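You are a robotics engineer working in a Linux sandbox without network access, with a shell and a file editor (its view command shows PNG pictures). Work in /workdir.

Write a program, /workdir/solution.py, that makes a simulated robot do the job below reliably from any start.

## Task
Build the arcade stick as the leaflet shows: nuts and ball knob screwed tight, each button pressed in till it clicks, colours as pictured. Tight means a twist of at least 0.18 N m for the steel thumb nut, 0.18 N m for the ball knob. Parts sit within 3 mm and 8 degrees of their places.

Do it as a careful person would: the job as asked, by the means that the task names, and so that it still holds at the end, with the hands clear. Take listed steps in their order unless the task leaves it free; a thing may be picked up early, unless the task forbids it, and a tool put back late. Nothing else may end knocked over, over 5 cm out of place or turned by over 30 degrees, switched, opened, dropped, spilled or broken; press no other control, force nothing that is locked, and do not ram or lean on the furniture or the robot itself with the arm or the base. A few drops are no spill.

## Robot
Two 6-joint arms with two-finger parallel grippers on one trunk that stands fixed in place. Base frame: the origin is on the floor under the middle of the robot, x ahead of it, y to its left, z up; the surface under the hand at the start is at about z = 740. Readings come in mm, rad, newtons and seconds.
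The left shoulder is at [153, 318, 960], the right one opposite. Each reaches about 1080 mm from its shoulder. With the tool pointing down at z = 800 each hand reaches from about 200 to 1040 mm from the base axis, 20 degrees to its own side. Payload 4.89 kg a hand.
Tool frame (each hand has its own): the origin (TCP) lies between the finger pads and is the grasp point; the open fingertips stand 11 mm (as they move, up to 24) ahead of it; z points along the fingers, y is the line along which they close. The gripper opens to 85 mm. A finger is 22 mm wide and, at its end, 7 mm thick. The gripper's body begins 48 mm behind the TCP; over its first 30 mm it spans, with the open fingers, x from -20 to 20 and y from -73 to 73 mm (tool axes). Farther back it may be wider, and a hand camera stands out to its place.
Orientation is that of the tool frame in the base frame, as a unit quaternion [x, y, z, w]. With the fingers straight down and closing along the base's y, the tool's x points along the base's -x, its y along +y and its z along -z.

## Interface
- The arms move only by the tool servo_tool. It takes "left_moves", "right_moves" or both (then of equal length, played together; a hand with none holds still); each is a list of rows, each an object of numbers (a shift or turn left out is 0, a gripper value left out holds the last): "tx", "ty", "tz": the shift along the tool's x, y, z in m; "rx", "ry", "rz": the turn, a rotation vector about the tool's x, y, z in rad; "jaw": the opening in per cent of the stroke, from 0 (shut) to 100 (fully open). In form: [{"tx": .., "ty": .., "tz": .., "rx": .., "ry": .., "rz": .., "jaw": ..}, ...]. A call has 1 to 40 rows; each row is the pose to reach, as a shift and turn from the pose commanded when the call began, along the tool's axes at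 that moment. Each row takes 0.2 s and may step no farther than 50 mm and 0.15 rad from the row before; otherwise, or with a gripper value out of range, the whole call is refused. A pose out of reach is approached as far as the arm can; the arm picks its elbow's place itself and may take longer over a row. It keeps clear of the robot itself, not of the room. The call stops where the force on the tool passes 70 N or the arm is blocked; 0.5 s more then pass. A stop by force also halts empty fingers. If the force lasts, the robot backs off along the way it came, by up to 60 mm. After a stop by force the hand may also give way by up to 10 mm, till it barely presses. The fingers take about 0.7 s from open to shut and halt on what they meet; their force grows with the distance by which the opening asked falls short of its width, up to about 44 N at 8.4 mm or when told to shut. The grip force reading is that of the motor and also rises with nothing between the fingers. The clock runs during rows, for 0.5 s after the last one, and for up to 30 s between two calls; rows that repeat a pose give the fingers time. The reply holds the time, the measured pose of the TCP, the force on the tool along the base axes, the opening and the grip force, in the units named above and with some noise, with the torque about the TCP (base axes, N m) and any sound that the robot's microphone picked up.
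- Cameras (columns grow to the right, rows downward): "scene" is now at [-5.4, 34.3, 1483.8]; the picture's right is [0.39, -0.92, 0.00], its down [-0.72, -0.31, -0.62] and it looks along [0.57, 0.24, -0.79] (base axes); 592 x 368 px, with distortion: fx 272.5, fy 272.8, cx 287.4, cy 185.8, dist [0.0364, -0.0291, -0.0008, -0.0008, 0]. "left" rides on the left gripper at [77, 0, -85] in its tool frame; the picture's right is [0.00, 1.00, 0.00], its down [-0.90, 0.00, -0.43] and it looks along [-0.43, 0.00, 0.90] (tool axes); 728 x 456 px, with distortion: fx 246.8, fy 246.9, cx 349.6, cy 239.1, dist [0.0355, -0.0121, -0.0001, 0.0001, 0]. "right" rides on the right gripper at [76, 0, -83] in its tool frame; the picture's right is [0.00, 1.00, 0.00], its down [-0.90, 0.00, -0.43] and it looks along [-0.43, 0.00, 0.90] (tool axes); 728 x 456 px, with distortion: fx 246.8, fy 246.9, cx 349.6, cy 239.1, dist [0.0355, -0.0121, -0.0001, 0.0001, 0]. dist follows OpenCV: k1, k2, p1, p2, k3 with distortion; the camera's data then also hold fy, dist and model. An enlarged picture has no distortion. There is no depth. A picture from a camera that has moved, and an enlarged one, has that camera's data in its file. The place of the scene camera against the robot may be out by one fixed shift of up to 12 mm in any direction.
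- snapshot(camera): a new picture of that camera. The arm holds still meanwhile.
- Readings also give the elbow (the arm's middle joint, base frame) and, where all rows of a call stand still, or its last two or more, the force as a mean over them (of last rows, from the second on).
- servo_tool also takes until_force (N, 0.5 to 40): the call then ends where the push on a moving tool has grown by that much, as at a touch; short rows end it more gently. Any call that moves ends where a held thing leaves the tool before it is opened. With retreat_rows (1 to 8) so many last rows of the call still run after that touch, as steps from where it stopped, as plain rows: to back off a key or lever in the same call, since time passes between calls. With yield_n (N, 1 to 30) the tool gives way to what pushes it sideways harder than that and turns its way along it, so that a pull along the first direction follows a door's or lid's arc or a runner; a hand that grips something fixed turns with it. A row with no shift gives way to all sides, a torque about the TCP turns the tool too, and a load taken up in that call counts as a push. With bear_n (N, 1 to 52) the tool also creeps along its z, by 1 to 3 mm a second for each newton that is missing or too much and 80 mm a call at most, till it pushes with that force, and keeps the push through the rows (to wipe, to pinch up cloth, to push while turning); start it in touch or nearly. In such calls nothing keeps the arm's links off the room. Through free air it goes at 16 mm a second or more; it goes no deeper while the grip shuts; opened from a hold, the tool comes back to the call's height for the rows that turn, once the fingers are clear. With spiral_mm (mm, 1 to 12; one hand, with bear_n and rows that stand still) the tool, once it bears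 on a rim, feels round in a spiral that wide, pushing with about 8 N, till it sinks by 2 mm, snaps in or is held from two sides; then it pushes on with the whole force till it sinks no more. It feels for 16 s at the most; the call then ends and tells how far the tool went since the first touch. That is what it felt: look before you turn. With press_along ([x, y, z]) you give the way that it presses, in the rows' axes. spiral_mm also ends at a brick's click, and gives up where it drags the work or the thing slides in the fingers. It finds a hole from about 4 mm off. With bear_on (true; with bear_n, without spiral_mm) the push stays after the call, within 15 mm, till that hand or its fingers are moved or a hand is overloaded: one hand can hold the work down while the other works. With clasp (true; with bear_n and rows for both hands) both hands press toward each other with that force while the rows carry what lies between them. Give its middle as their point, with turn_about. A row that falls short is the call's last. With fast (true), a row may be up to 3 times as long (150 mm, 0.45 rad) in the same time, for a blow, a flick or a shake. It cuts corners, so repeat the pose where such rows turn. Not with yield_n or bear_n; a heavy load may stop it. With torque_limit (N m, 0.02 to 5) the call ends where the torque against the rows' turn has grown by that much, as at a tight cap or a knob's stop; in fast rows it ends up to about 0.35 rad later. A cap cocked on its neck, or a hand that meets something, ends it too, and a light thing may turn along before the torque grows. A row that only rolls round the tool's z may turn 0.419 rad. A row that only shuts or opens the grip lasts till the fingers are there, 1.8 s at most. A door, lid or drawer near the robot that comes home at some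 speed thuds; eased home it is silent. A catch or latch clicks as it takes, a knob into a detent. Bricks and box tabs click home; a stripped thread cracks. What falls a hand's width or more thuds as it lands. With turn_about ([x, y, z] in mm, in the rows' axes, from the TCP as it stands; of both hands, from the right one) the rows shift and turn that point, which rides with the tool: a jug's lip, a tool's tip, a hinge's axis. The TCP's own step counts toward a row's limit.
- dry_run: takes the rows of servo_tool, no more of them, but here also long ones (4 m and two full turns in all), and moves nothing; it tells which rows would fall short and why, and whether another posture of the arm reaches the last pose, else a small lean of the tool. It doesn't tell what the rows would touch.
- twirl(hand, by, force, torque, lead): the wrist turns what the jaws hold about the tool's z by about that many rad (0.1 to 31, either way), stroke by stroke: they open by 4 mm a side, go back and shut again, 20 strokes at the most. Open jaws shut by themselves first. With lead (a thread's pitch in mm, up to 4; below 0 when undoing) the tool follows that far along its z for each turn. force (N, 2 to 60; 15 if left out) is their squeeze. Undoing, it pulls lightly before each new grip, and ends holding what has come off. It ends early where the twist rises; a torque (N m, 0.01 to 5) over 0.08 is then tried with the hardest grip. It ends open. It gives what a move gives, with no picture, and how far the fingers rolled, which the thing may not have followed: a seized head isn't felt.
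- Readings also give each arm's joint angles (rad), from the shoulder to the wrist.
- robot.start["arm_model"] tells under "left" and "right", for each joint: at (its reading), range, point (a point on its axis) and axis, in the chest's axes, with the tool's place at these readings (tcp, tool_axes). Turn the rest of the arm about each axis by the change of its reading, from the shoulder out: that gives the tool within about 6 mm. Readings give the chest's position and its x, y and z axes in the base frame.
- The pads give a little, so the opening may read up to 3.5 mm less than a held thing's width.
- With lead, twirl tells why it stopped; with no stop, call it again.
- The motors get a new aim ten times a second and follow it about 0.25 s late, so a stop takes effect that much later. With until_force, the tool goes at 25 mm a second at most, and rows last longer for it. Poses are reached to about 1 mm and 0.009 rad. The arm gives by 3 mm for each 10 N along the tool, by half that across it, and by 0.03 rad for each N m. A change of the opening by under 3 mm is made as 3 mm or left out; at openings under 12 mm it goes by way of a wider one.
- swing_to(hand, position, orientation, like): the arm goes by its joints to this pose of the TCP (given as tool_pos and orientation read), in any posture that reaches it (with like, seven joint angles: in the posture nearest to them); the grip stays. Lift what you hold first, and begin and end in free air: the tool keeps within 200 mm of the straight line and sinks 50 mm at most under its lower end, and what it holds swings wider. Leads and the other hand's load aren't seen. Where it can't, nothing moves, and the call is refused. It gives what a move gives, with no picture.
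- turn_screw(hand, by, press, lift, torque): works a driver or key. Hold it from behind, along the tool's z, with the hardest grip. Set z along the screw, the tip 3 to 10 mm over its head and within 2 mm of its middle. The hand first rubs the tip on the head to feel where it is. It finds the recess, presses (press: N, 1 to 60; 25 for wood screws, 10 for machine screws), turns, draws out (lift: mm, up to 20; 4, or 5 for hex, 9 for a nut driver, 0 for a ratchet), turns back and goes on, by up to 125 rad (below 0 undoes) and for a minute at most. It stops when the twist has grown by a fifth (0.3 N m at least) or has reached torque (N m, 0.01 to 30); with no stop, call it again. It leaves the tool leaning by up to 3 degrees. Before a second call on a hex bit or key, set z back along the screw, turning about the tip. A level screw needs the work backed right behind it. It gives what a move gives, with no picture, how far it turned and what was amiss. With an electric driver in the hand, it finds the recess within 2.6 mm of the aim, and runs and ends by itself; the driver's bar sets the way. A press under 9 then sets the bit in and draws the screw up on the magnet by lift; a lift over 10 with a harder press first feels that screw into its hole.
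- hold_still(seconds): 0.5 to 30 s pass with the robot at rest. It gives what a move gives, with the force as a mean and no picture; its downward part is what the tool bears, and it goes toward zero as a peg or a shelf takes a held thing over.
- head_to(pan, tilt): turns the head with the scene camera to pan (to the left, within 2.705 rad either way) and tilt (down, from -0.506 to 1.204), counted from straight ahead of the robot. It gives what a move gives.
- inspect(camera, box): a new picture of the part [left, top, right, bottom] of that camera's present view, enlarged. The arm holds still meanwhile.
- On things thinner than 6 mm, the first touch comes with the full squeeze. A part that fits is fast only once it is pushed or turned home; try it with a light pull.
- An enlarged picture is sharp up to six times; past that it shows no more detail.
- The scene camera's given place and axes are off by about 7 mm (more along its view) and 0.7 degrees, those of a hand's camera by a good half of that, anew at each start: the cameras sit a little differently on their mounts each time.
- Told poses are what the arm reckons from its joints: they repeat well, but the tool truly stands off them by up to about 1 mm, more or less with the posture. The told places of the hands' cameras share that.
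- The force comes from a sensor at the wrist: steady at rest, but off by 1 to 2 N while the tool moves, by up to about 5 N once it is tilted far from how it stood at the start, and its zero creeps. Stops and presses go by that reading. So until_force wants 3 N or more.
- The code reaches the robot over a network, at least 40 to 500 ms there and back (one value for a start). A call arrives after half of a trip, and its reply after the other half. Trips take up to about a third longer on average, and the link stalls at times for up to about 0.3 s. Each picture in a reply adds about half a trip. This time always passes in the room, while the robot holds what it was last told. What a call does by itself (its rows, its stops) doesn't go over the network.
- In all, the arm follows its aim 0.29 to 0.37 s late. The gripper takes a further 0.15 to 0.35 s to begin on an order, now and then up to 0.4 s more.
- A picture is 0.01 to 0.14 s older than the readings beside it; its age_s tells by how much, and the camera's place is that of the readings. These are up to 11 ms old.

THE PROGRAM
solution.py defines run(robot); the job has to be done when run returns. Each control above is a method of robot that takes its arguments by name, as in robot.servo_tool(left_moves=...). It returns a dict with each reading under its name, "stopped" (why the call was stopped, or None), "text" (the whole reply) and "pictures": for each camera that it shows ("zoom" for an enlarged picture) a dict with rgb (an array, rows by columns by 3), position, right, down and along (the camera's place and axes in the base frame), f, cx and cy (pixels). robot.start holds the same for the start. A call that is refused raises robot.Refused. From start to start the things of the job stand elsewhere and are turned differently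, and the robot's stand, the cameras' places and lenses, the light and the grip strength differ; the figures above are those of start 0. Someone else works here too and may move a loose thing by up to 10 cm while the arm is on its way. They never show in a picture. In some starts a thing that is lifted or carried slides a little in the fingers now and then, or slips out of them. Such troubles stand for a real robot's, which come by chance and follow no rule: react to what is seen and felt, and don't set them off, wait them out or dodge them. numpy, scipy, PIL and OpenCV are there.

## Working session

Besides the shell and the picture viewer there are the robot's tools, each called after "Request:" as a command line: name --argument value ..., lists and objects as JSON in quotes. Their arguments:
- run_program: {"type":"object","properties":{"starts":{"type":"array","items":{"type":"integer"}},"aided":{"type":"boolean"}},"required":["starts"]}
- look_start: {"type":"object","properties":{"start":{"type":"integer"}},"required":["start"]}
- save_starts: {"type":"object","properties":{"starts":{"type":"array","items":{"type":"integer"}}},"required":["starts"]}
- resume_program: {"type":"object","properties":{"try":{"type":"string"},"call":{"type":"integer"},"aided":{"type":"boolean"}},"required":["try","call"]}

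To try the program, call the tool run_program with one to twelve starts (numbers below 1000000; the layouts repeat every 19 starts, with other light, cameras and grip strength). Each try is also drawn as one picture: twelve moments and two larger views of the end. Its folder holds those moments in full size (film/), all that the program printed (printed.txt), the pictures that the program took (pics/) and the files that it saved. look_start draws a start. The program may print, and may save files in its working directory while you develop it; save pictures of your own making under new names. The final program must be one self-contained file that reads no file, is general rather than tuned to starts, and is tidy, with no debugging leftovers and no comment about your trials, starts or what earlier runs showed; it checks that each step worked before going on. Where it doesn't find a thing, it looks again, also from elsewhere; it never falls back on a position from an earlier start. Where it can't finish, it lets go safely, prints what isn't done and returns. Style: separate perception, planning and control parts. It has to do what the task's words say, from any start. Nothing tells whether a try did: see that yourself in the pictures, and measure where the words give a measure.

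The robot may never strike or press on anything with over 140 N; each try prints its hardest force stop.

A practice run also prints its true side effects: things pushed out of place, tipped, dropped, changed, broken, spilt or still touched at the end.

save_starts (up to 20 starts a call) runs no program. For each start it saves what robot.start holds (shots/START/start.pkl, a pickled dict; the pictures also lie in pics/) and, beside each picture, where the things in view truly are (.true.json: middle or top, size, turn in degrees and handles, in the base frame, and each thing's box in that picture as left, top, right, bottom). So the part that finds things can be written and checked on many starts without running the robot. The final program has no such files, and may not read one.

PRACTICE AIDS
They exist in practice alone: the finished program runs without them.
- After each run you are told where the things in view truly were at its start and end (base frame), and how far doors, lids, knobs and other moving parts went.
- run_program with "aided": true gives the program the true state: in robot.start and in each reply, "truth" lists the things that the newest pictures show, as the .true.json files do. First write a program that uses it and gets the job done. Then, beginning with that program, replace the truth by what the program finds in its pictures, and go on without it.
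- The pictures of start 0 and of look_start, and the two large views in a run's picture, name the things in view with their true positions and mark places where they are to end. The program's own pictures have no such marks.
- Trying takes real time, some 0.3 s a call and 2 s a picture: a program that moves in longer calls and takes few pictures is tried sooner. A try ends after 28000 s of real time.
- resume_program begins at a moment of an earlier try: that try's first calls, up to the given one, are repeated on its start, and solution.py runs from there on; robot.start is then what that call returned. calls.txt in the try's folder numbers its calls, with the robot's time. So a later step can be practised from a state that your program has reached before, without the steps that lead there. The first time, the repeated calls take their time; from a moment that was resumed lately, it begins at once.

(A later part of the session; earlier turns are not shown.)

```bash
cd /workdir && cat src/00_head.py src/10_shapes.py
```

```text
"""Builds the arcade stick that the leaflet shows.

Lengths are in mm, angles in rad, poses are 4x4 matrices in the robot's base frame.
The file has five parts: geometry helpers, the product, perception, planning and control, and the job itself.
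"""
import copy
from contextlib import suppress
from dataclasses import dataclass, replace
from functools import lru_cache
from itertools import islice

import cv2
import numpy as np
from scipy.optimize import least_squares
from scipy.spatial import cKDTree
from scipy.spatial.transform import Rotation

# ======================================================================================================================
# Geometry helpers
# ======================================================================================================================

EX, EY, UP = np.eye(3)
DEG = np.pi / 180


class Trouble(Exception):
    """A step did not go as planned, and may be tried again."""


class Lost(Exception):
    """A step cannot be done."""


def unit(v):
    v = np.asarray(v, float)
    return v / np.maximum(np.linalg.norm(v, axis=-1, keepdims=True), 1e-12)


def norm(v):
    return np.sqrt(np.einsum("...i,...i", v, v))


def angle(a, b):
    return float(np.arccos(np.clip(unit(a) @ unit(b), -1, 1)))


def turn(rotvec):
    return Rotation.from_rotvec(np.array(rotvec, float)).as_matrix()


def rotvec_of(matrix):
    return Rotation.from_matrix(matrix[:3, :3]).as_rotvec()


def pose(position=(0, 0, 0), rotation=np.eye(3)):
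    result = np.eye(4)
    result[:3, :3], result[:3, 3] = rotation, position
    return result


def inverse(frame):
    return pose(-frame[:3, 3] @ frame[:3, :3], frame[:3, :3].T)


def apply(frame, points):
    return np.asarray(points, float) @ frame[:3, :3].T + frame[:3, 3]


def shifted(frame, shift):
    """The pose moved by a shift given in the base frame."""
    return pose(frame[:3, 3] + shift, frame[:3, :3])


def along(frame, distance):
    """The pose moved along its own z axis."""
    return shifted(frame, frame[:3, 2] * distance)


def turned_about(frame, rotvec, point):
    rotation = turn(rotvec)
    return pose(point + rotation @ (frame[:3, 3] - point), rotation @ frame[:3, :3])


def swing(a, b):
    """Rotation vector of the shortest turn from direction a to direction b."""
    axis = np.cross(a, b)
    if norm(axis) < 1e-9:
        axis = np.cross(a, EX if abs(a[0]) < 0.9 else EY)
    return unit(axis) * angle(a, b)


def heading(yaw, tilt=np.pi / 2):
    """The direction that leans by tilt from the vertical towards yaw."""
    return np.array([np.sin(tilt) * np.cos(yaw), np.sin(tilt) * np.sin(yaw), np.cos(tilt)])


def yaw_of(frame):
    return float(np.arctan2(frame[1, 0], frame[0, 0]))


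def level(position, yaw=0.0):
    return pose(position, turn(UP * yaw))


def wrapped(radians):
    return (radians + np.pi) % (2 * np.pi) - np.pi


def box_surface(low, high, spacing):
    """Points spread over the faces of an axis-parallel box."""
    ticks = [np.linspace(a, b, int(np.ceil((b - a) / spacing)) + 1) for a, b in zip(low, high)]
    grid = np.stack(np.meshgrid(*ticks), -1).reshape(-1, 3)
    return grid[(np.isclose(grid, low) | np.isclose(grid, high)).any(1)]


def box_distance(points, low, high):
    gap = np.maximum(np.asarray(low) - points, points - np.asarray(high))
    return norm(np.maximum(gap, 0)) + np.minimum(gap.max(-1), 0)


def behind_box(points, eye, low, high):
    """Which points are hidden from the eye by an axis-parallel box."""
    ray = eye - points
    ray[np.abs(ray) < 1e-9] = 1e-9
    a, b = (np.asarray(low) - points) / ray, (np.asarray(high) - points) / ray
    enter, leave = np.minimum(a, b).max(1), np.maximum(a, b).min(1)
    return (enter < leave) & (leave > 0) & (enter < 1)


# ======================================================================================================================
# The product: shapes of the parts and their places
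# ======================================================================================================================

def circle(radius, centre, count=32):
    """Points and tangents of a level circle."""
    a = (np.arange(count) + 0.5) * 2 * np.pi / count
    radial = np.stack([np.cos(a), np.sin(a), 0 * a], 1)
    return radial * radius + centre, np.cross(UP, radial)


def segment(start, end, spacing):
    count = max(1, int(round(norm(end - start) / spacing)))
    share = (np.arange(count)[:, None] + 0.5) / count
    return start + share * (end - start), np.tile(unit(end - start), (count, 1))


def rectangle(half_x, half_y, centre, spacing):
    corners = np.array([[-half_x, -half_y, 0], [half_x, -half_y, 0], [half_x, half_y, 0], [-half_x, half_y, 0]], float) + centre
    return joined([segment(corners[i], corners[(i + 1) % 4], spacing) for i in range(4)])


def joined(curves):
    return np.vstack([c[0] for c in curves]), np.vstack([c[1] for c in curves])


class Turned:
    """A solid of revolution, given by its (radius, height) profile from the foot up, and the circles that show as edges."""

    RAY_STEPS = np.array([0.7, 1.4, 2.2, 3.2, 4.5, 6, 8, 10.5, 13, 16, 19, 22, 25, 28, 32])

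    def __init__(self, profile, edges, bore=0.0, spacing=2.0):
        self.profile = np.array(profile, float)
        self.radius, self.height, self.bore, self.spacing = self.profile[:, 0].max(), self.profile[-1, 1], bore, spacing
        self.middle = np.array([0, 0, self.height / 2])
        self.edges = joined([circle(r, [0, 0, z], max(12, int(2 * np.pi * r / spacing))) for r, z in edges])
        self.discs = [(max(r0, r1), z0, z1) for (r0, z0), (r1, z1) in zip(self.profile[:-1], self.profile[1:]) if z1 > z0]
        rings = [circle(r, [0, 0, z], 16)[0] for r, z in self.profile]
        self.pieces = [np.vstack(pair) for pair in zip(rings[:-1], rings[1:])]
        self.hull = np.vstack(rings)

    def distance(self, points):
        section = np.stack([np.hypot(points[..., 0], points[..., 1]), points[..., 2]], -1)
        return np.min([box_distance(section, (-r, z0), (r, z1)) for r, z0, z1 in self.discs], 0)

    def hides(self, points, eye):
        """Which points on the solid's own surface are hidden from the eye."""
        samples = points[:, None] + unit(eye - points)[:, None] * self.RAY_STEPS[:, None]
        r, z = np.hypot(samples[..., 0], samples[..., 1]), samples[..., 2]
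        wall = np.interp(z, self.profile[:, 1] + np.arange(len(self.profile)) * 1e-4, self.profile[:, 0])
        return ((z > 0.05) & (z < self.height - 0.05) & (r < wall - 0.05) & (r > self.bore + 0.05)).any(1)

    def flanks(self, eye):
        """The lines along which the view grazes the side walls."""
        lines, distance, bearing = [], max(np.hypot(eye[0], eye[1]), 1e-6), np.arctan2(eye[1], eye[0])
        for (r0, z0), (r1, z1) in zip(self.profile[:-1], self.profile[1:]):
            if z1 - z0 < self.spacing:
                continue
            cosine = (r0 + (r1 - r0) * (eye[2] - z0) / (z1 - z0)) / distance
            if abs(cosine) < 0.7:
                for side in (-1, 1):
                    radial = heading(bearing + side * np.arccos(cosine))
                    lines.append(segment(radial * r0 + UP * z0, radial * r1 + UP * z1, self.spacing))
        return lines

    def outline(self, eye):
        points, tangents = joined([self.edges] + self.flanks(eye))
        seen = ~self.hides(points, eye)
        return points[seen], tangents[seen]


class Ball(Turned):
    """A sphere with a flat foot and a threaded hole in it."""

    def __init__(self, radius, height, hole):
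        z = height * (1 - np.cos(np.linspace(0, np.pi, 12))) / 2
        super().__init__(np.stack([np.sqrt(np.maximum(radius ** 2 - (z - height + radius) ** 2, 0)), z], 1), [(hole, 0)])
        self.radius, self.hole, self.middle = radius, hole, np.array([0, 0, height - radius])
        self.pieces = [self.hull]

    def distance(self, points):
        return np.maximum(norm(points - self.middle) - self.radius, -points[..., 2])

    def outline(self, eye):
        depth = self.radius ** 2 / norm(eye - self.middle)
        points, tangents = circle(np.sqrt(self.radius ** 2 - depth ** 2), [0, 0, depth], 64)
        rotation = turn(swing(UP, unit(eye - self.middle)))
        points, tangents = points @ rotation.T + self.middle, tangents @ rotation.T
        round_part = points[:, 2] > 0
        curves = [(points[round_part], tangents[round_part])]
        if -unit(eye)[2] > 0.25:
            curves.append(self.edges)
        return joined(curves)


class LeverUnit:
    """A switch box under a plate with two stud holes, and the shaft on top. The plate's long side runs along y."""

    BOX, BOX_HEIGHT, HALF_WIDTH, HALF_LENGTH, PLATE_TOP, HOLE_PITCH, HOLE = 21.5, 28.0, 27.0, 60.0, 32.0, 46.0, 3.6
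    shaft = Turned([(4.9, 0), (4.9, 30), (3, 30), (3, 39), (2.2, 40)], [(4.9, 0), (4.9, 30), (2.2, 40)])
    height = PLATE_TOP + shaft.height
    radius = float(np.hypot(HALF_WIDTH, HALF_LENGTH))
    middle = np.array([0, 0, PLATE_TOP - 2])

    def __init__(self):
        self.top = UP * self.PLATE_TOP
        holes = [circle(self.HOLE, self.top + side * self.HOLE_PITCH * EY, 16) for side in (-1, 1)]
        self.edges = joined([rectangle(self.HALF_WIDTH, self.HALF_LENGTH, self.top, 4),
                             rectangle(self.HALF_WIDTH, self.HALF_LENGTH, UP * self.BOX_HEIGHT, 8)] + holes)
        self.plate = np.array([[-self.HALF_WIDTH, -self.HALF_LENGTH, self.BOX_HEIGHT], [self.HALF_WIDTH, self.HALF_LENGTH, self.PLATE_TOP]])
        self.box = np.array([[-self.BOX, -self.BOX, 0], [self.BOX, self.BOX, self.BOX_HEIGHT]])
        self.pieces = [box_surface(*self.plate, 15), box_surface(*self.box, 15), self.shaft.hull + self.top]
        self.hull = np.vstack(self.pieces)

    def distance(self, points):
        return np.min([box_distance(points, *self.plate), box_distance(points, *self.box), self.shaft.distance(points - self.top)], 0)

    def outline(self, eye):
        shaft_points, shaft_tangents = self.shaft.outline(eye - self.top)
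        points, tangents = joined([self.edges, (shaft_points + self.top, shaft_tangents)])
        seen = ~behind_box(points, eye, self.plate[0] + 0.1, self.plate[1] - 0.1)
        return points[seen], tangents[seen]


class Slab:
    """A box whose top face lies at z = 0, with the edges that show on that face."""

    middle = np.zeros(3)

    def __init__(self, half_x, half_y, depth, edges):
        self.box, self.edges = np.array([[-half_x, -half_y, -depth], [half_x, half_y, 0]], float), joined(edges)
        self.radius, self.height = float(np.hypot(half_x, half_y)), depth
        self.hull = box_surface(*self.box, 1000)
        self.pieces = [self.hull]

    def distance(self, points):
        return box_distance(points, *self.box)

    def outline(self, eye):
        return self.edges


class Board(Slab):
    """A slab whose sides show as well."""

    def outline(self, eye):
        points, tangents = self.edges
        foot = points - UP * self.height
        seen = (np.cross(tangents, UP) * (eye - foot)).sum(1) > 0.25 * norm(eye - foot)
        return joined([self.edges, (foot[seen], tangents[seen])])


def button_shape(rim):
    body, cap = rim - 1.9, rim - 4.25
    return Turned([(body - 1.5, 0), (body, 1.5), (body, 20.2), (rim, 20.2), (rim, 22.4), (rim - 1.3, 23.5), (cap, 23.5), (cap, 27.2),
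                   (cap - 2, 28.5), (0, 29)],
                  [(body, 1.5), (rim, 20.2), (rim, 22.4), (cap, 23.5), (cap, 27.2)])


@dataclass(eq=False)
class Hold:
    """Where the fingers close on a part: its width there, the height over its foot, and how far the tips reach past.

    The side that the pads can bear on runs up and down from that height by span. An endwise hold closes on the two ends.
    """
    width: float
    height: float
    depth: float
    span: float = 0.0
    endwise: bool = False


def by_the_ends(length, depth):
    return Hold(length, length / 2, depth, endwise=True)


@dataclass(eq=False)
class Kind:
    """A kind of part. The first of its holds is the one to fit it by."""
    name: str
    shape: object
    colour: str
    holds: tuple = ()


def button(colour, rim):
    return Kind(f"{colour} button", button_shape(rim), colour, (Hold(2 * rim, 21.4, 7, 1), Hold(2 * rim - 3.8, 7, 5, 5), by_the_ends(29, 6)))


LEVER = Kind("lever unit", LeverUnit(), "steel", (Hold(9.8, 50, 12, 12),))
NUT = Kind("thumb nut", Turned([(8, 0), (8, 4), (12.3, 4), (12.3, 13.8), (11.7, 14.7)],
                               [(12.3, 4.2), (11.7, 14.7), (3.65, 14.7), (3.65, 0), (8, 0)], 3.65, 1.1),
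           "steel", (Hold(25.5, 9.5, 4.5, 4.5), by_the_ends(14.7, 5)))
SLEEVE = Kind("shaft sleeve", Turned([(7.3, 0), (7.3, 29.3)], [(7.3, 0), (7.3, 29.3), (5, 29.3), (5, 0)], 5, 1.3),
              "black", (Hold(14.7, 20, 6, 9), by_the_ends(29.3, 4)))
WASHER = Kind("dust washer", Turned([(19.9, 0), (19.9, 2.9)], [(19.9, 0), (19.9, 2.9), (8, 2.9), (8, 0)], 8), "black", (Hold(40, 1.5, 4, 1.4),))
BALL = Kind("ball knob", Ball(17.4, 32.1, 3.0), "red", (Hold(34.6, 14.7, 8),))
WHITE = button("white", 13.6)
BLUE, RED, YELLOW, GREEN = (button(colour, 16.6) for colour in ("blue", "red", "yellow", "green"))
STAND = Kind("washer stand", Turned([(12, 0), (12, 12), (5, 12), (5, 17)], [(12, 12)]), "wood")
UNKNOWN = Kind("something", Turned([(17, 0), (17, 32)], [(17, 32)]), "any")
BUTTONS = (WHITE, BLUE, RED, YELLOW, GREEN)
THREADED = (NUT, BALL)
KINDS = (LEVER, NUT, SLEEVE, WASHER, BALL) + BUTTONS


@dataclass(eq=False)
class Place:
    """Where the foot of a part belongs, in the panel's frame: x runs from the stick to the buttons, z = 0 is the panel's face.

    On its way down the part meets its hole or pin with its foot at the height entry, and is caught by it below the height caught.
    """
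    kind: Kind
    x: float
    y: float
    z: float
    entry: float
    caught: float

    @property
    def frame(self):
        return pose((self.x, self.y, self.z))


STICK, WINDOW, STUD_HEIGHT, PLATE_TOP, BUTTON_SEAT = (-92.0, -5.0), 22.5, 17.0, 4.2, -20.0
STUDS = [(STICK[0], STICK[1] + side * LeverUnit.HOLE_PITCH) for side in (-1, 1)]
SHAFT_TOP = PLATE_TOP + LeverUnit.shaft.height
LEAFLET = ([Place(LEVER, *STICK, PLATE_TOP - LeverUnit.PLATE_TOP, 0, -25)]
           + [Place(NUT, *stud, PLATE_TOP, STUD_HEIGHT, STUD_HEIGHT - 3.5) for stud in STUDS]
           + [Place(SLEEVE, *STICK, PLATE_TOP, SHAFT_TOP, 15), Place(WASHER, *STICK, PLATE_TOP, SHAFT_TOP, 22),
              Place(BALL, *STICK, PLATE_TOP + 29.5, SHAFT_TOP, SHAFT_TOP - 2.8)]
           + [Place(kind, x, y, BUTTON_SEAT, 0, -4) for kind, x, y in (
               (WHITE, 37, 66), (WHITE, 78, 66), (WHITE, 119, 66),
               (BLUE, -4, 4), (RED, 37, 16), (YELLOW, 78, 16), (GREEN, 119, 10),
               (GREEN, -8, -42), (YELLOW, 33, -30), (RED, 74, -30), (BLUE, 115, -36))])
HOLES = [(place.x, place.y, place.kind.shape.radius - 1.6) for place in LEAFLET if place.kind in BUTTONS]
CASE = Slab(150, 96, 49, [rectangle(148, 94, [0, 0, 0], 5), rectangle(WINDOW, WINDOW, [*STICK, 0], 3)]
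            + [circle(r, [x, y, 0], 24) for x, y, r in HOLES])
STUD = Turned([(3, 0), (3, STUD_HEIGHT)], [(3, 0)])
BOARD = Board(148.5, 398.7, 12, [rectangle(148.5, 398.7, [0, 0, 0], 6)])
MAT = np.array([[-384.0, -585.0], [359.0, 564.0]])
SHEET = Slab(150, 210, 1, [rectangle(150, 210, [0, 0, 0], 6)])
SHEET_ON_FOOT = pose(rotation=turn(-60 * DEG * EY)) @ pose(SHEET.box[1, 0] * EX)
TABLE_Z, STAND_TOP = 740.0, 12.0
BOARD_Z = TABLE_Z + BOARD.height


@dataclass(eq=False)
class Thing:
    """A part that was seen: its pose, how well its shape matched the picture, and how far to trust that."""
    kind: Kind
    frame: np.ndarray
    score: float = 0.0
    evidence: float = 0.0
    trust: float = 0.0

    @property
    def middle(self):
        return apply(self.frame, self.kind.shape.middle)

    @property
    def tilt(self):
        return angle(self.frame[:3, 2], UP)

    @property
    def hull(self):
        return apply(self.frame, self.kind.shape.hull)

    def distance(self, points):
        return self.kind.shape.distance(apply(inverse(self.frame), points))
```

```bash
cd /workdir && cat src/20_fit.py src/24_layout.py
```

```text
# ======================================================================================================================
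# Perception: pictures and the fitting of shapes to their edges
# ======================================================================================================================

def fingertip(opening):
    """How far the fingertips stand ahead of the TCP."""
    return float(np.interp(opening, [0, 20, 30, 45, 60, 85], [24.2, 24.2, 23.6, 22, 19, 11]))


def finger_boxes(opening):
    """The pads, finger backs and knuckles as boxes in the tool frame."""
    tip, half = fingertip(opening), opening / 2
    boxes = []
    for width, inner, outer, back, front in ((11, 0, 7.3, 37.5, 0), (7.5, 7, 13.5, 38, 6), (14, 0, 33, 58, 37)):
        boxes.append(([-width, half + inner, tip - back], [width, half + outer, tip - front]))
        boxes.append(([-width, -half - outer, tip - back], [width, -half - inner, tip - front]))
    return boxes


def told_camera(picture):
    u, _, vt = np.linalg.svd(np.stack([picture["right"], picture["down"], picture["along"]], 1))
    return pose(picture["position"], u @ vt)


class View:
    """An undistorted picture of a hand camera, with the poses of camera and tool."""

    def __init__(self, picture, mount, fix, opening):
        self.told = told_camera(picture)
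        self.tool, self.camera, self.opening = self.told @ inverse(mount), self.told @ fix, opening
        self.rgb, self.f, self.centre = picture["rgb"], float(picture["f"]), np.array([picture["cx"], picture["cy"]], float)
        self.size = np.array(self.rgb.shape[1::-1])
        self.tensors, self.screens, self.blind = {}, [], np.zeros(self.rgb.shape[:2], bool)

    @property
    def eye(self):
        return self.camera[:3, 3]

    def project(self, points):
        local = (points - self.eye) @ self.camera[:3, :3]
        return local[..., :2] / np.maximum(local[..., 2:], 1e-3) * self.f + self.centre

    def ray(self, pixels):
        flat = (np.asarray(pixels, float) - self.centre) / self.f
        return unit(np.concatenate([flat, np.ones_like(flat[..., :1])], -1) @ self.camera[:3, :3].T)

    def on_level(self, pixels, z):
        ray = self.ray(pixels)
        return self.eye + ray * ((z - self.eye[2]) / np.minimum(ray[..., 2:], -1e-3))

    def pixel_size(self, point):
        return float((point - self.eye) @ self.camera[:3, 2]) / self.f

    def shows(self, points, margin=3):
        """Which points lie inside the picture and are not hidden: by the fingers, a screen (a pose and a box) or a blind spot."""
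        pixels = self.project(points)
        seen = ((pixels > margin) & (pixels < self.size - 1 - margin)).all(1)
        seen[seen] = ~self.blind[pixels[seen, 1].astype(int), pixels[seen, 0].astype(int)]
        low = np.flatnonzero(seen & (pixels[:, 1] > self.centre[1]))
        if len(low):
            to_tool = inverse(self.tool)
            local, eye = apply(to_tool, points[low]), apply(to_tool, self.eye)
            hidden = [behind_box(local, eye, np.add(a, -0.4), np.add(b, 0.4)) for a, b in finger_boxes(self.opening)]
            seen[low] = ~np.any(hidden, 0) & (pixels[low, 1] < self.centre[1] + 0.45 * self.f)
        for frame, box in self.screens:
            to_box = inverse(frame)
            seen &= ~behind_box(apply(to_box, points), apply(to_box, self.eye), *box)
        return seen

    def silhouette(self, pieces, grow=0.0):
        """A mask of the pixels that convex sets of points cover, grown by some mm."""
        mask = np.zeros(self.rgb.shape[:2], np.uint8)
        for points in pieces:
            points = points[(points - self.eye) @ self.camera[:3, 2] > 15]
            if len(points) > 2:
                corners = cv2.convexHull(np.round(self.project(points)).astype(np.int32))
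                cv2.fillConvexPoly(mask, corners, 1)
                if grow:
                    cv2.polylines(mask, [corners], True, 1, int(2 * grow / self.pixel_size(points.mean(0))) + 1)
        return mask > 0

    def covered_by(self, shape, frame, grow=0.0):
        return self.silhouette([apply(frame, piece) for piece in shape.pieces], grow)

    def tensor(self, blur):
        """The structure tensor of the colour gradient, and the gradient of the grain, at a blur given in pixels."""
        blur = float(2 ** (np.round(2 * np.log2(np.clip(blur, 1.0, 6))) / 2))
        if blur not in self.tensors:
            image = cv2.GaussianBlur(np.sqrt(self.rgb.astype(np.float32) + 8), (0, 0), blur)
            gx, gy = (cv2.Sobel(image, cv2.CV_32F, dx, 1 - dx, scale=blur / 8) for dx in (1, 0))
            tensor = np.dstack([(gx * gx).sum(2), (gx * gy).sum(2), (gy * gy).sum(2)])
            self.tensors[blur] = tensor, float(np.median(np.sqrt(tensor[::4, ::4, 0] + tensor[::4, ::4, 2])))
        return self.tensors[blur]

    def edge_profiles(self, points, tangents, offsets, blur):
        """For each point of an outline: the way across it, and the strength of like-running edges at offsets that way."""
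        across = unit(np.cross(tangents, points - self.eye))
        pixels = self.project(points[:, None] + across[:, None] * offsets[:, None]).astype(np.float32)
        tensor, grain = self.tensor(blur)
        j = cv2.remap(tensor, pixels[..., 0], pixels[..., 1], cv2.INTER_LINEAR)
        way = unit(self.project(points + 0.1 * tangents) - self.project(points))
        c, s = way[:, :1], way[:, 1:]
        lengthwise = np.maximum(j[..., 0] * c * c + 2 * j[..., 1] * c * s + j[..., 2] * s * s, 0)
        crosswise = np.maximum(j[..., 0] + j[..., 2] - lengthwise, 0)
        return across, np.maximum(np.sqrt(crosswise) - 1.3 * np.sqrt(lengthwise), 0) / (1.5 * grain + 0.04)


def whole_outline(shape, frame, view):
    points, tangents = shape.outline(apply(inverse(frame), view.eye))
    return apply(frame, points), tangents @ frame[:3, :3].T


def visible_outline(shape, frame, view):
    points, tangents = whole_outline(shape, frame, view)
    seen = view.shows(points)
    return points[seen], tangents[seen]


def match_edges(shape, frame, view, reach):
    """Outline points, the way across the outline, the offset of the likeliest edge within reach, and trust in it."""
    points, tangents = visible_outline(shape, frame, view)
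    if len(points) < 4:
        return np.zeros((0, 3)), np.zeros((0, 3)), np.zeros(0), np.zeros(0)
    pixel = view.pixel_size(points.mean(0))
    reach = max(reach, 2 * pixel)
    offsets = np.linspace(-reach, reach, 21)
    across, strength = view.edge_profiles(points, tangents, offsets, max(reach / 7, 0.16) / pixel)
    before, middle, after = strength[:, :-2], strength[:, 1:-1], strength[:, 2:]
    merit = ((middle >= before) & (middle > after)) * middle / (middle + 2) * np.exp(-(offsets[1:-1] / reach) ** 2 * 1.5)
    rows, best = np.arange(len(points)), merit.argmax(1)
    a, b, c = before[rows, best], middle[rows, best], after[rows, best]
    offset = offsets[best + 1] + (offsets[1] - offsets[0]) * np.clip(0.5 * (a - c) / (a - 2 * b + c - 1e-9), -0.5, 0.5)
    return points, across, offset, (merit[rows, best] > 0) * b * b / (b * b + 1)


def support_of(shape, frame, views, slack=0.35):
    """How much of the outline lies on edges of the pictures, from 0 to 1."""
    scores = []
    for view in views:
        points, _, offset, trust = match_edges(shape, frame, view, 2.5 * slack)
        if len(points):
            scores.append(trust * np.exp(-0.5 * (offset / max(slack, 0.8 * view.pixel_size(points.mean(0)))) ** 2))
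    return float(np.concatenate(scores).mean()) if scores else 0.0


def fit(shape, frame, views, reaches=(3, 2, 1.2, 0.7), shift_spread=(20, 20, 20), turn_spread=(0.5, 0.5, 0.5), axes=np.eye(3)):
    """Moves a shape till its outline lies on the pictures' edges.

    The spreads tell how far, along and about the given axes, the shape may be from its first pose.
    """
    first, centre = frame, apply(frame, shape.middle)
    stiffness = np.zeros((6, 6))
    stiffness[:3, :3] = axes @ np.diag(1 / np.square(shift_spread)) @ axes.T
    stiffness[3:, 3:] = axes @ np.diag(1 / np.square(turn_spread)) @ axes.T
    for reach in reaches:
        for _ in range(2):
            points, across, offset, trust = (np.concatenate(c) for c in zip(*[match_edges(shape, frame, v, reach) for v in views]))
            if len(points) < 10:
                return frame
            middle = apply(frame, shape.middle)
            slope = np.hstack([across, np.cross(points - middle, across)])
            drift = np.concatenate([middle - centre, rotvec_of(frame @ inverse(first))])
            step = np.zeros(6)
            for tolerance in (0.6, 0.35, 0.25):
                weight = trust / (1 + ((offset - slope @ step) / (tolerance * reach)) ** 2) ** 2 / (0.6 * reach) ** 2
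                step = np.linalg.solve(slope.T * weight @ slope + stiffness, slope.T @ (weight * offset) - stiffness @ drift)
            frame = shifted(turned_about(frame, step[3:], middle), step[:3])
    return frame


# ======================================================================================================================
# Perception: the board, the case, and the camera's place on the hand
# ======================================================================================================================

PLAN_CELL = 4


def plan_view(view, z):
    """The picture as seen from straight above on a level plane: the plane's points, their colours, and which of them show."""
    x, y = np.meshgrid(np.arange(100, 1200, PLAN_CELL), np.arange(-400, 1150, PLAN_CELL), indexing="ij")
    points = np.stack([x, y, np.full(x.shape, z)], -1).astype(float)
    pixels = view.project(points).astype(np.float32)
    image = cv2.GaussianBlur(view.rgb.astype(np.float32), (0, 0), 0.3 * PLAN_CELL * view.f / (view.eye[2] - z) + 0.3)
    colours = cv2.remap(image, pixels[..., 0], pixels[..., 1], cv2.INTER_LINEAR, borderMode=cv2.BORDER_REPLICATE)
    return points, colours + 4, view.shows(points.reshape(-1, 3)).reshape(x.shape)


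def match_pattern(points, signs, inside, reach, yaws, band):
    """Finds the level pose of a flat pattern in a plan view of signs: above 0 inside it, below 0 outside. Gives the pose and its merit from 0 to 1."""
    half = int((reach + band) / PLAN_CELL)
    signs = np.pad(signs, half).astype(np.float32)
    ticks = np.arange(-half, half + 1) * PLAN_CELL
    grid = np.stack(np.meshgrid(ticks, ticks, [0.0], indexing="ij"), -1)[:, :, 0]
    best = (-1.0, None)
    for yaw in yaws:
        depth = inside(grid @ turn(UP * yaw))
        template = (np.tanh(depth / PLAN_CELL) * (abs(depth) < band)).astype(np.float32)
        halves = [template * (side * (grid @ heading(yaw)) > 0) for side in (-1, 1)]
        merits = [cv2.matchTemplate(signs, part, cv2.TM_CCORR) / abs(part).sum() for part in halves]
        merit = 0.5 * np.min(merits, 0) + 0.5 * np.mean(merits, 0)
        index = np.unravel_index(merit.argmax(), merit.shape)
        if merit[index] > best[0]:
            best = (float(merit[index]), level(points[index], yaw))
    return best[::-1]


def inside_panel(points):
    flat = points[..., :2]
    holes = [norm(flat - (x, y)) - r for x, y, r in HOLES]
    return np.min([-box_distance(flat, *CASE.box[:, :2]) - 2, box_distance(flat - STICK, -WINDOW, WINDOW)] + holes, 0)


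def inside_open_mat(points):
    return np.minimum(-box_distance(points[..., :2], *MAT), box_distance(points[..., :2], *BOARD.box[:, :2]))


def find_case(view):
    """The white panel with its dark holes, or None."""
    points, colours, shown = plan_view(view, BOARD_Z + CASE.height - 3)
    light, window = np.log(colours.min(-1)) * shown, (9, 9)
    surround = cv2.blur(light, window) / np.maximum(cv2.blur(shown.astype(np.float32), window), 1e-3)
    frame, merit = match_pattern(points, np.tanh((light - surround) / 0.16) * shown, inside_panel, CASE.radius, np.arange(0, 360, 4) * DEG, 12)
    return fit(CASE, frame, [view], (14, 10, 7, 4, 3), (10, 10, 4), (0.04, 0.04, 0.1)) if merit > 0.35 else None


def find_board(view, case):
    """The grey board in the middle of the blue mat, or None. The white panel tells the colour of the light."""
    blueness = lambda rgb: np.log(rgb[..., 2] / rgb[..., 0])
    points, colours, shown = plan_view(view, case[2, 3])
    white = np.median(blueness(colours)[shown & (inside_panel(apply(inverse(case), points)) > 6)])
    points, colours, shown = plan_view(view, BOARD_Z - 6)
    signs = np.tanh((blueness(colours) - white - 0.19) / 0.06) * shown
    frame, merit = match_pattern(points, signs, inside_open_mat, norm(MAT).max(), np.arange(-6, 6.1, 1) * DEG, 30)
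    return shifted(frame, 6 * UP) if merit > 0.2 else None


def calibrate(views, case):
    """From several pictures of the panel: the camera's offset from its told place, and the case's pose."""
    sightings = []
    for view in views:
        frame = fit(CASE, case, [view], (9, 6, 4, 2.5, 1.5, 1, 0.7), (10, 10, 10), (0.1, 0.1, 0.1))
        points, _, offset, trust = match_edges(CASE, frame, view, 1.0)
        points = points[(trust > 0.5) & (abs(offset) < 0.4)]
        if len(points) > 120:
            sightings.append((view, apply(inverse(frame), points), (view.project(points) - view.centre) / view.f))
    if len(sightings) < 4:
        raise Trouble("the panel was not seen well enough")

    def unpack(x):
        return pose(x[:3], turn(x[3:6] / 200)), case @ pose(x[6:9], turn(x[9:] / 200))

    def misses(x):
        fix, frame = unpack(x)
        local = [apply(inverse(view.told @ fix) @ frame, points) for view, points, _ in sightings]
        return np.concatenate([(p[:, :2] - seen * p[:, 2:]).ravel() for p, (_, _, seen) in zip(local, sightings)] + [0.2 * x[:6]])

    result = least_squares(misses, np.zeros(12), loss="soft_l1", f_scale=0.5)
    if np.median(abs(result.fun)) > 0.6:
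        raise Trouble("the pictures of the panel do not agree")
    return unpack(result.x)


def find_leaflet(views, expected):
    """The pose of the foot of the leaflet, which leans behind the board, or None."""
    sheets = [fit(SHEET, expected @ pose(EY * y) @ SHEET_ON_FOOT, views, (14, 9, 6, 4, 2.5), (15, 15, 0.05), (1e-3, 1e-3, 0.05))
              for y in range(-105, 106, 15)]
    best = max(sheets, key=lambda sheet: sum(support_of(SHEET, sheet, [view], 0.7) * len(visible_outline(SHEET, sheet, view)[0]) for view in views))
    return best @ inverse(SHEET_ON_FOOT) if support_of(SHEET, best, views, 0.7) > 0.55 else None


def refine_board(views, board):
    board = fit(BOARD, board, views, (20, 12, 7, 4, 2.5, 1.5), (20, 20, 0.05), (1e-3, 1e-3, 0.03))
    if support_of(BOARD, board, views, 1.0) < 0.4:
        raise Trouble("the board's edges are not where they seemed to be")
    return board
```

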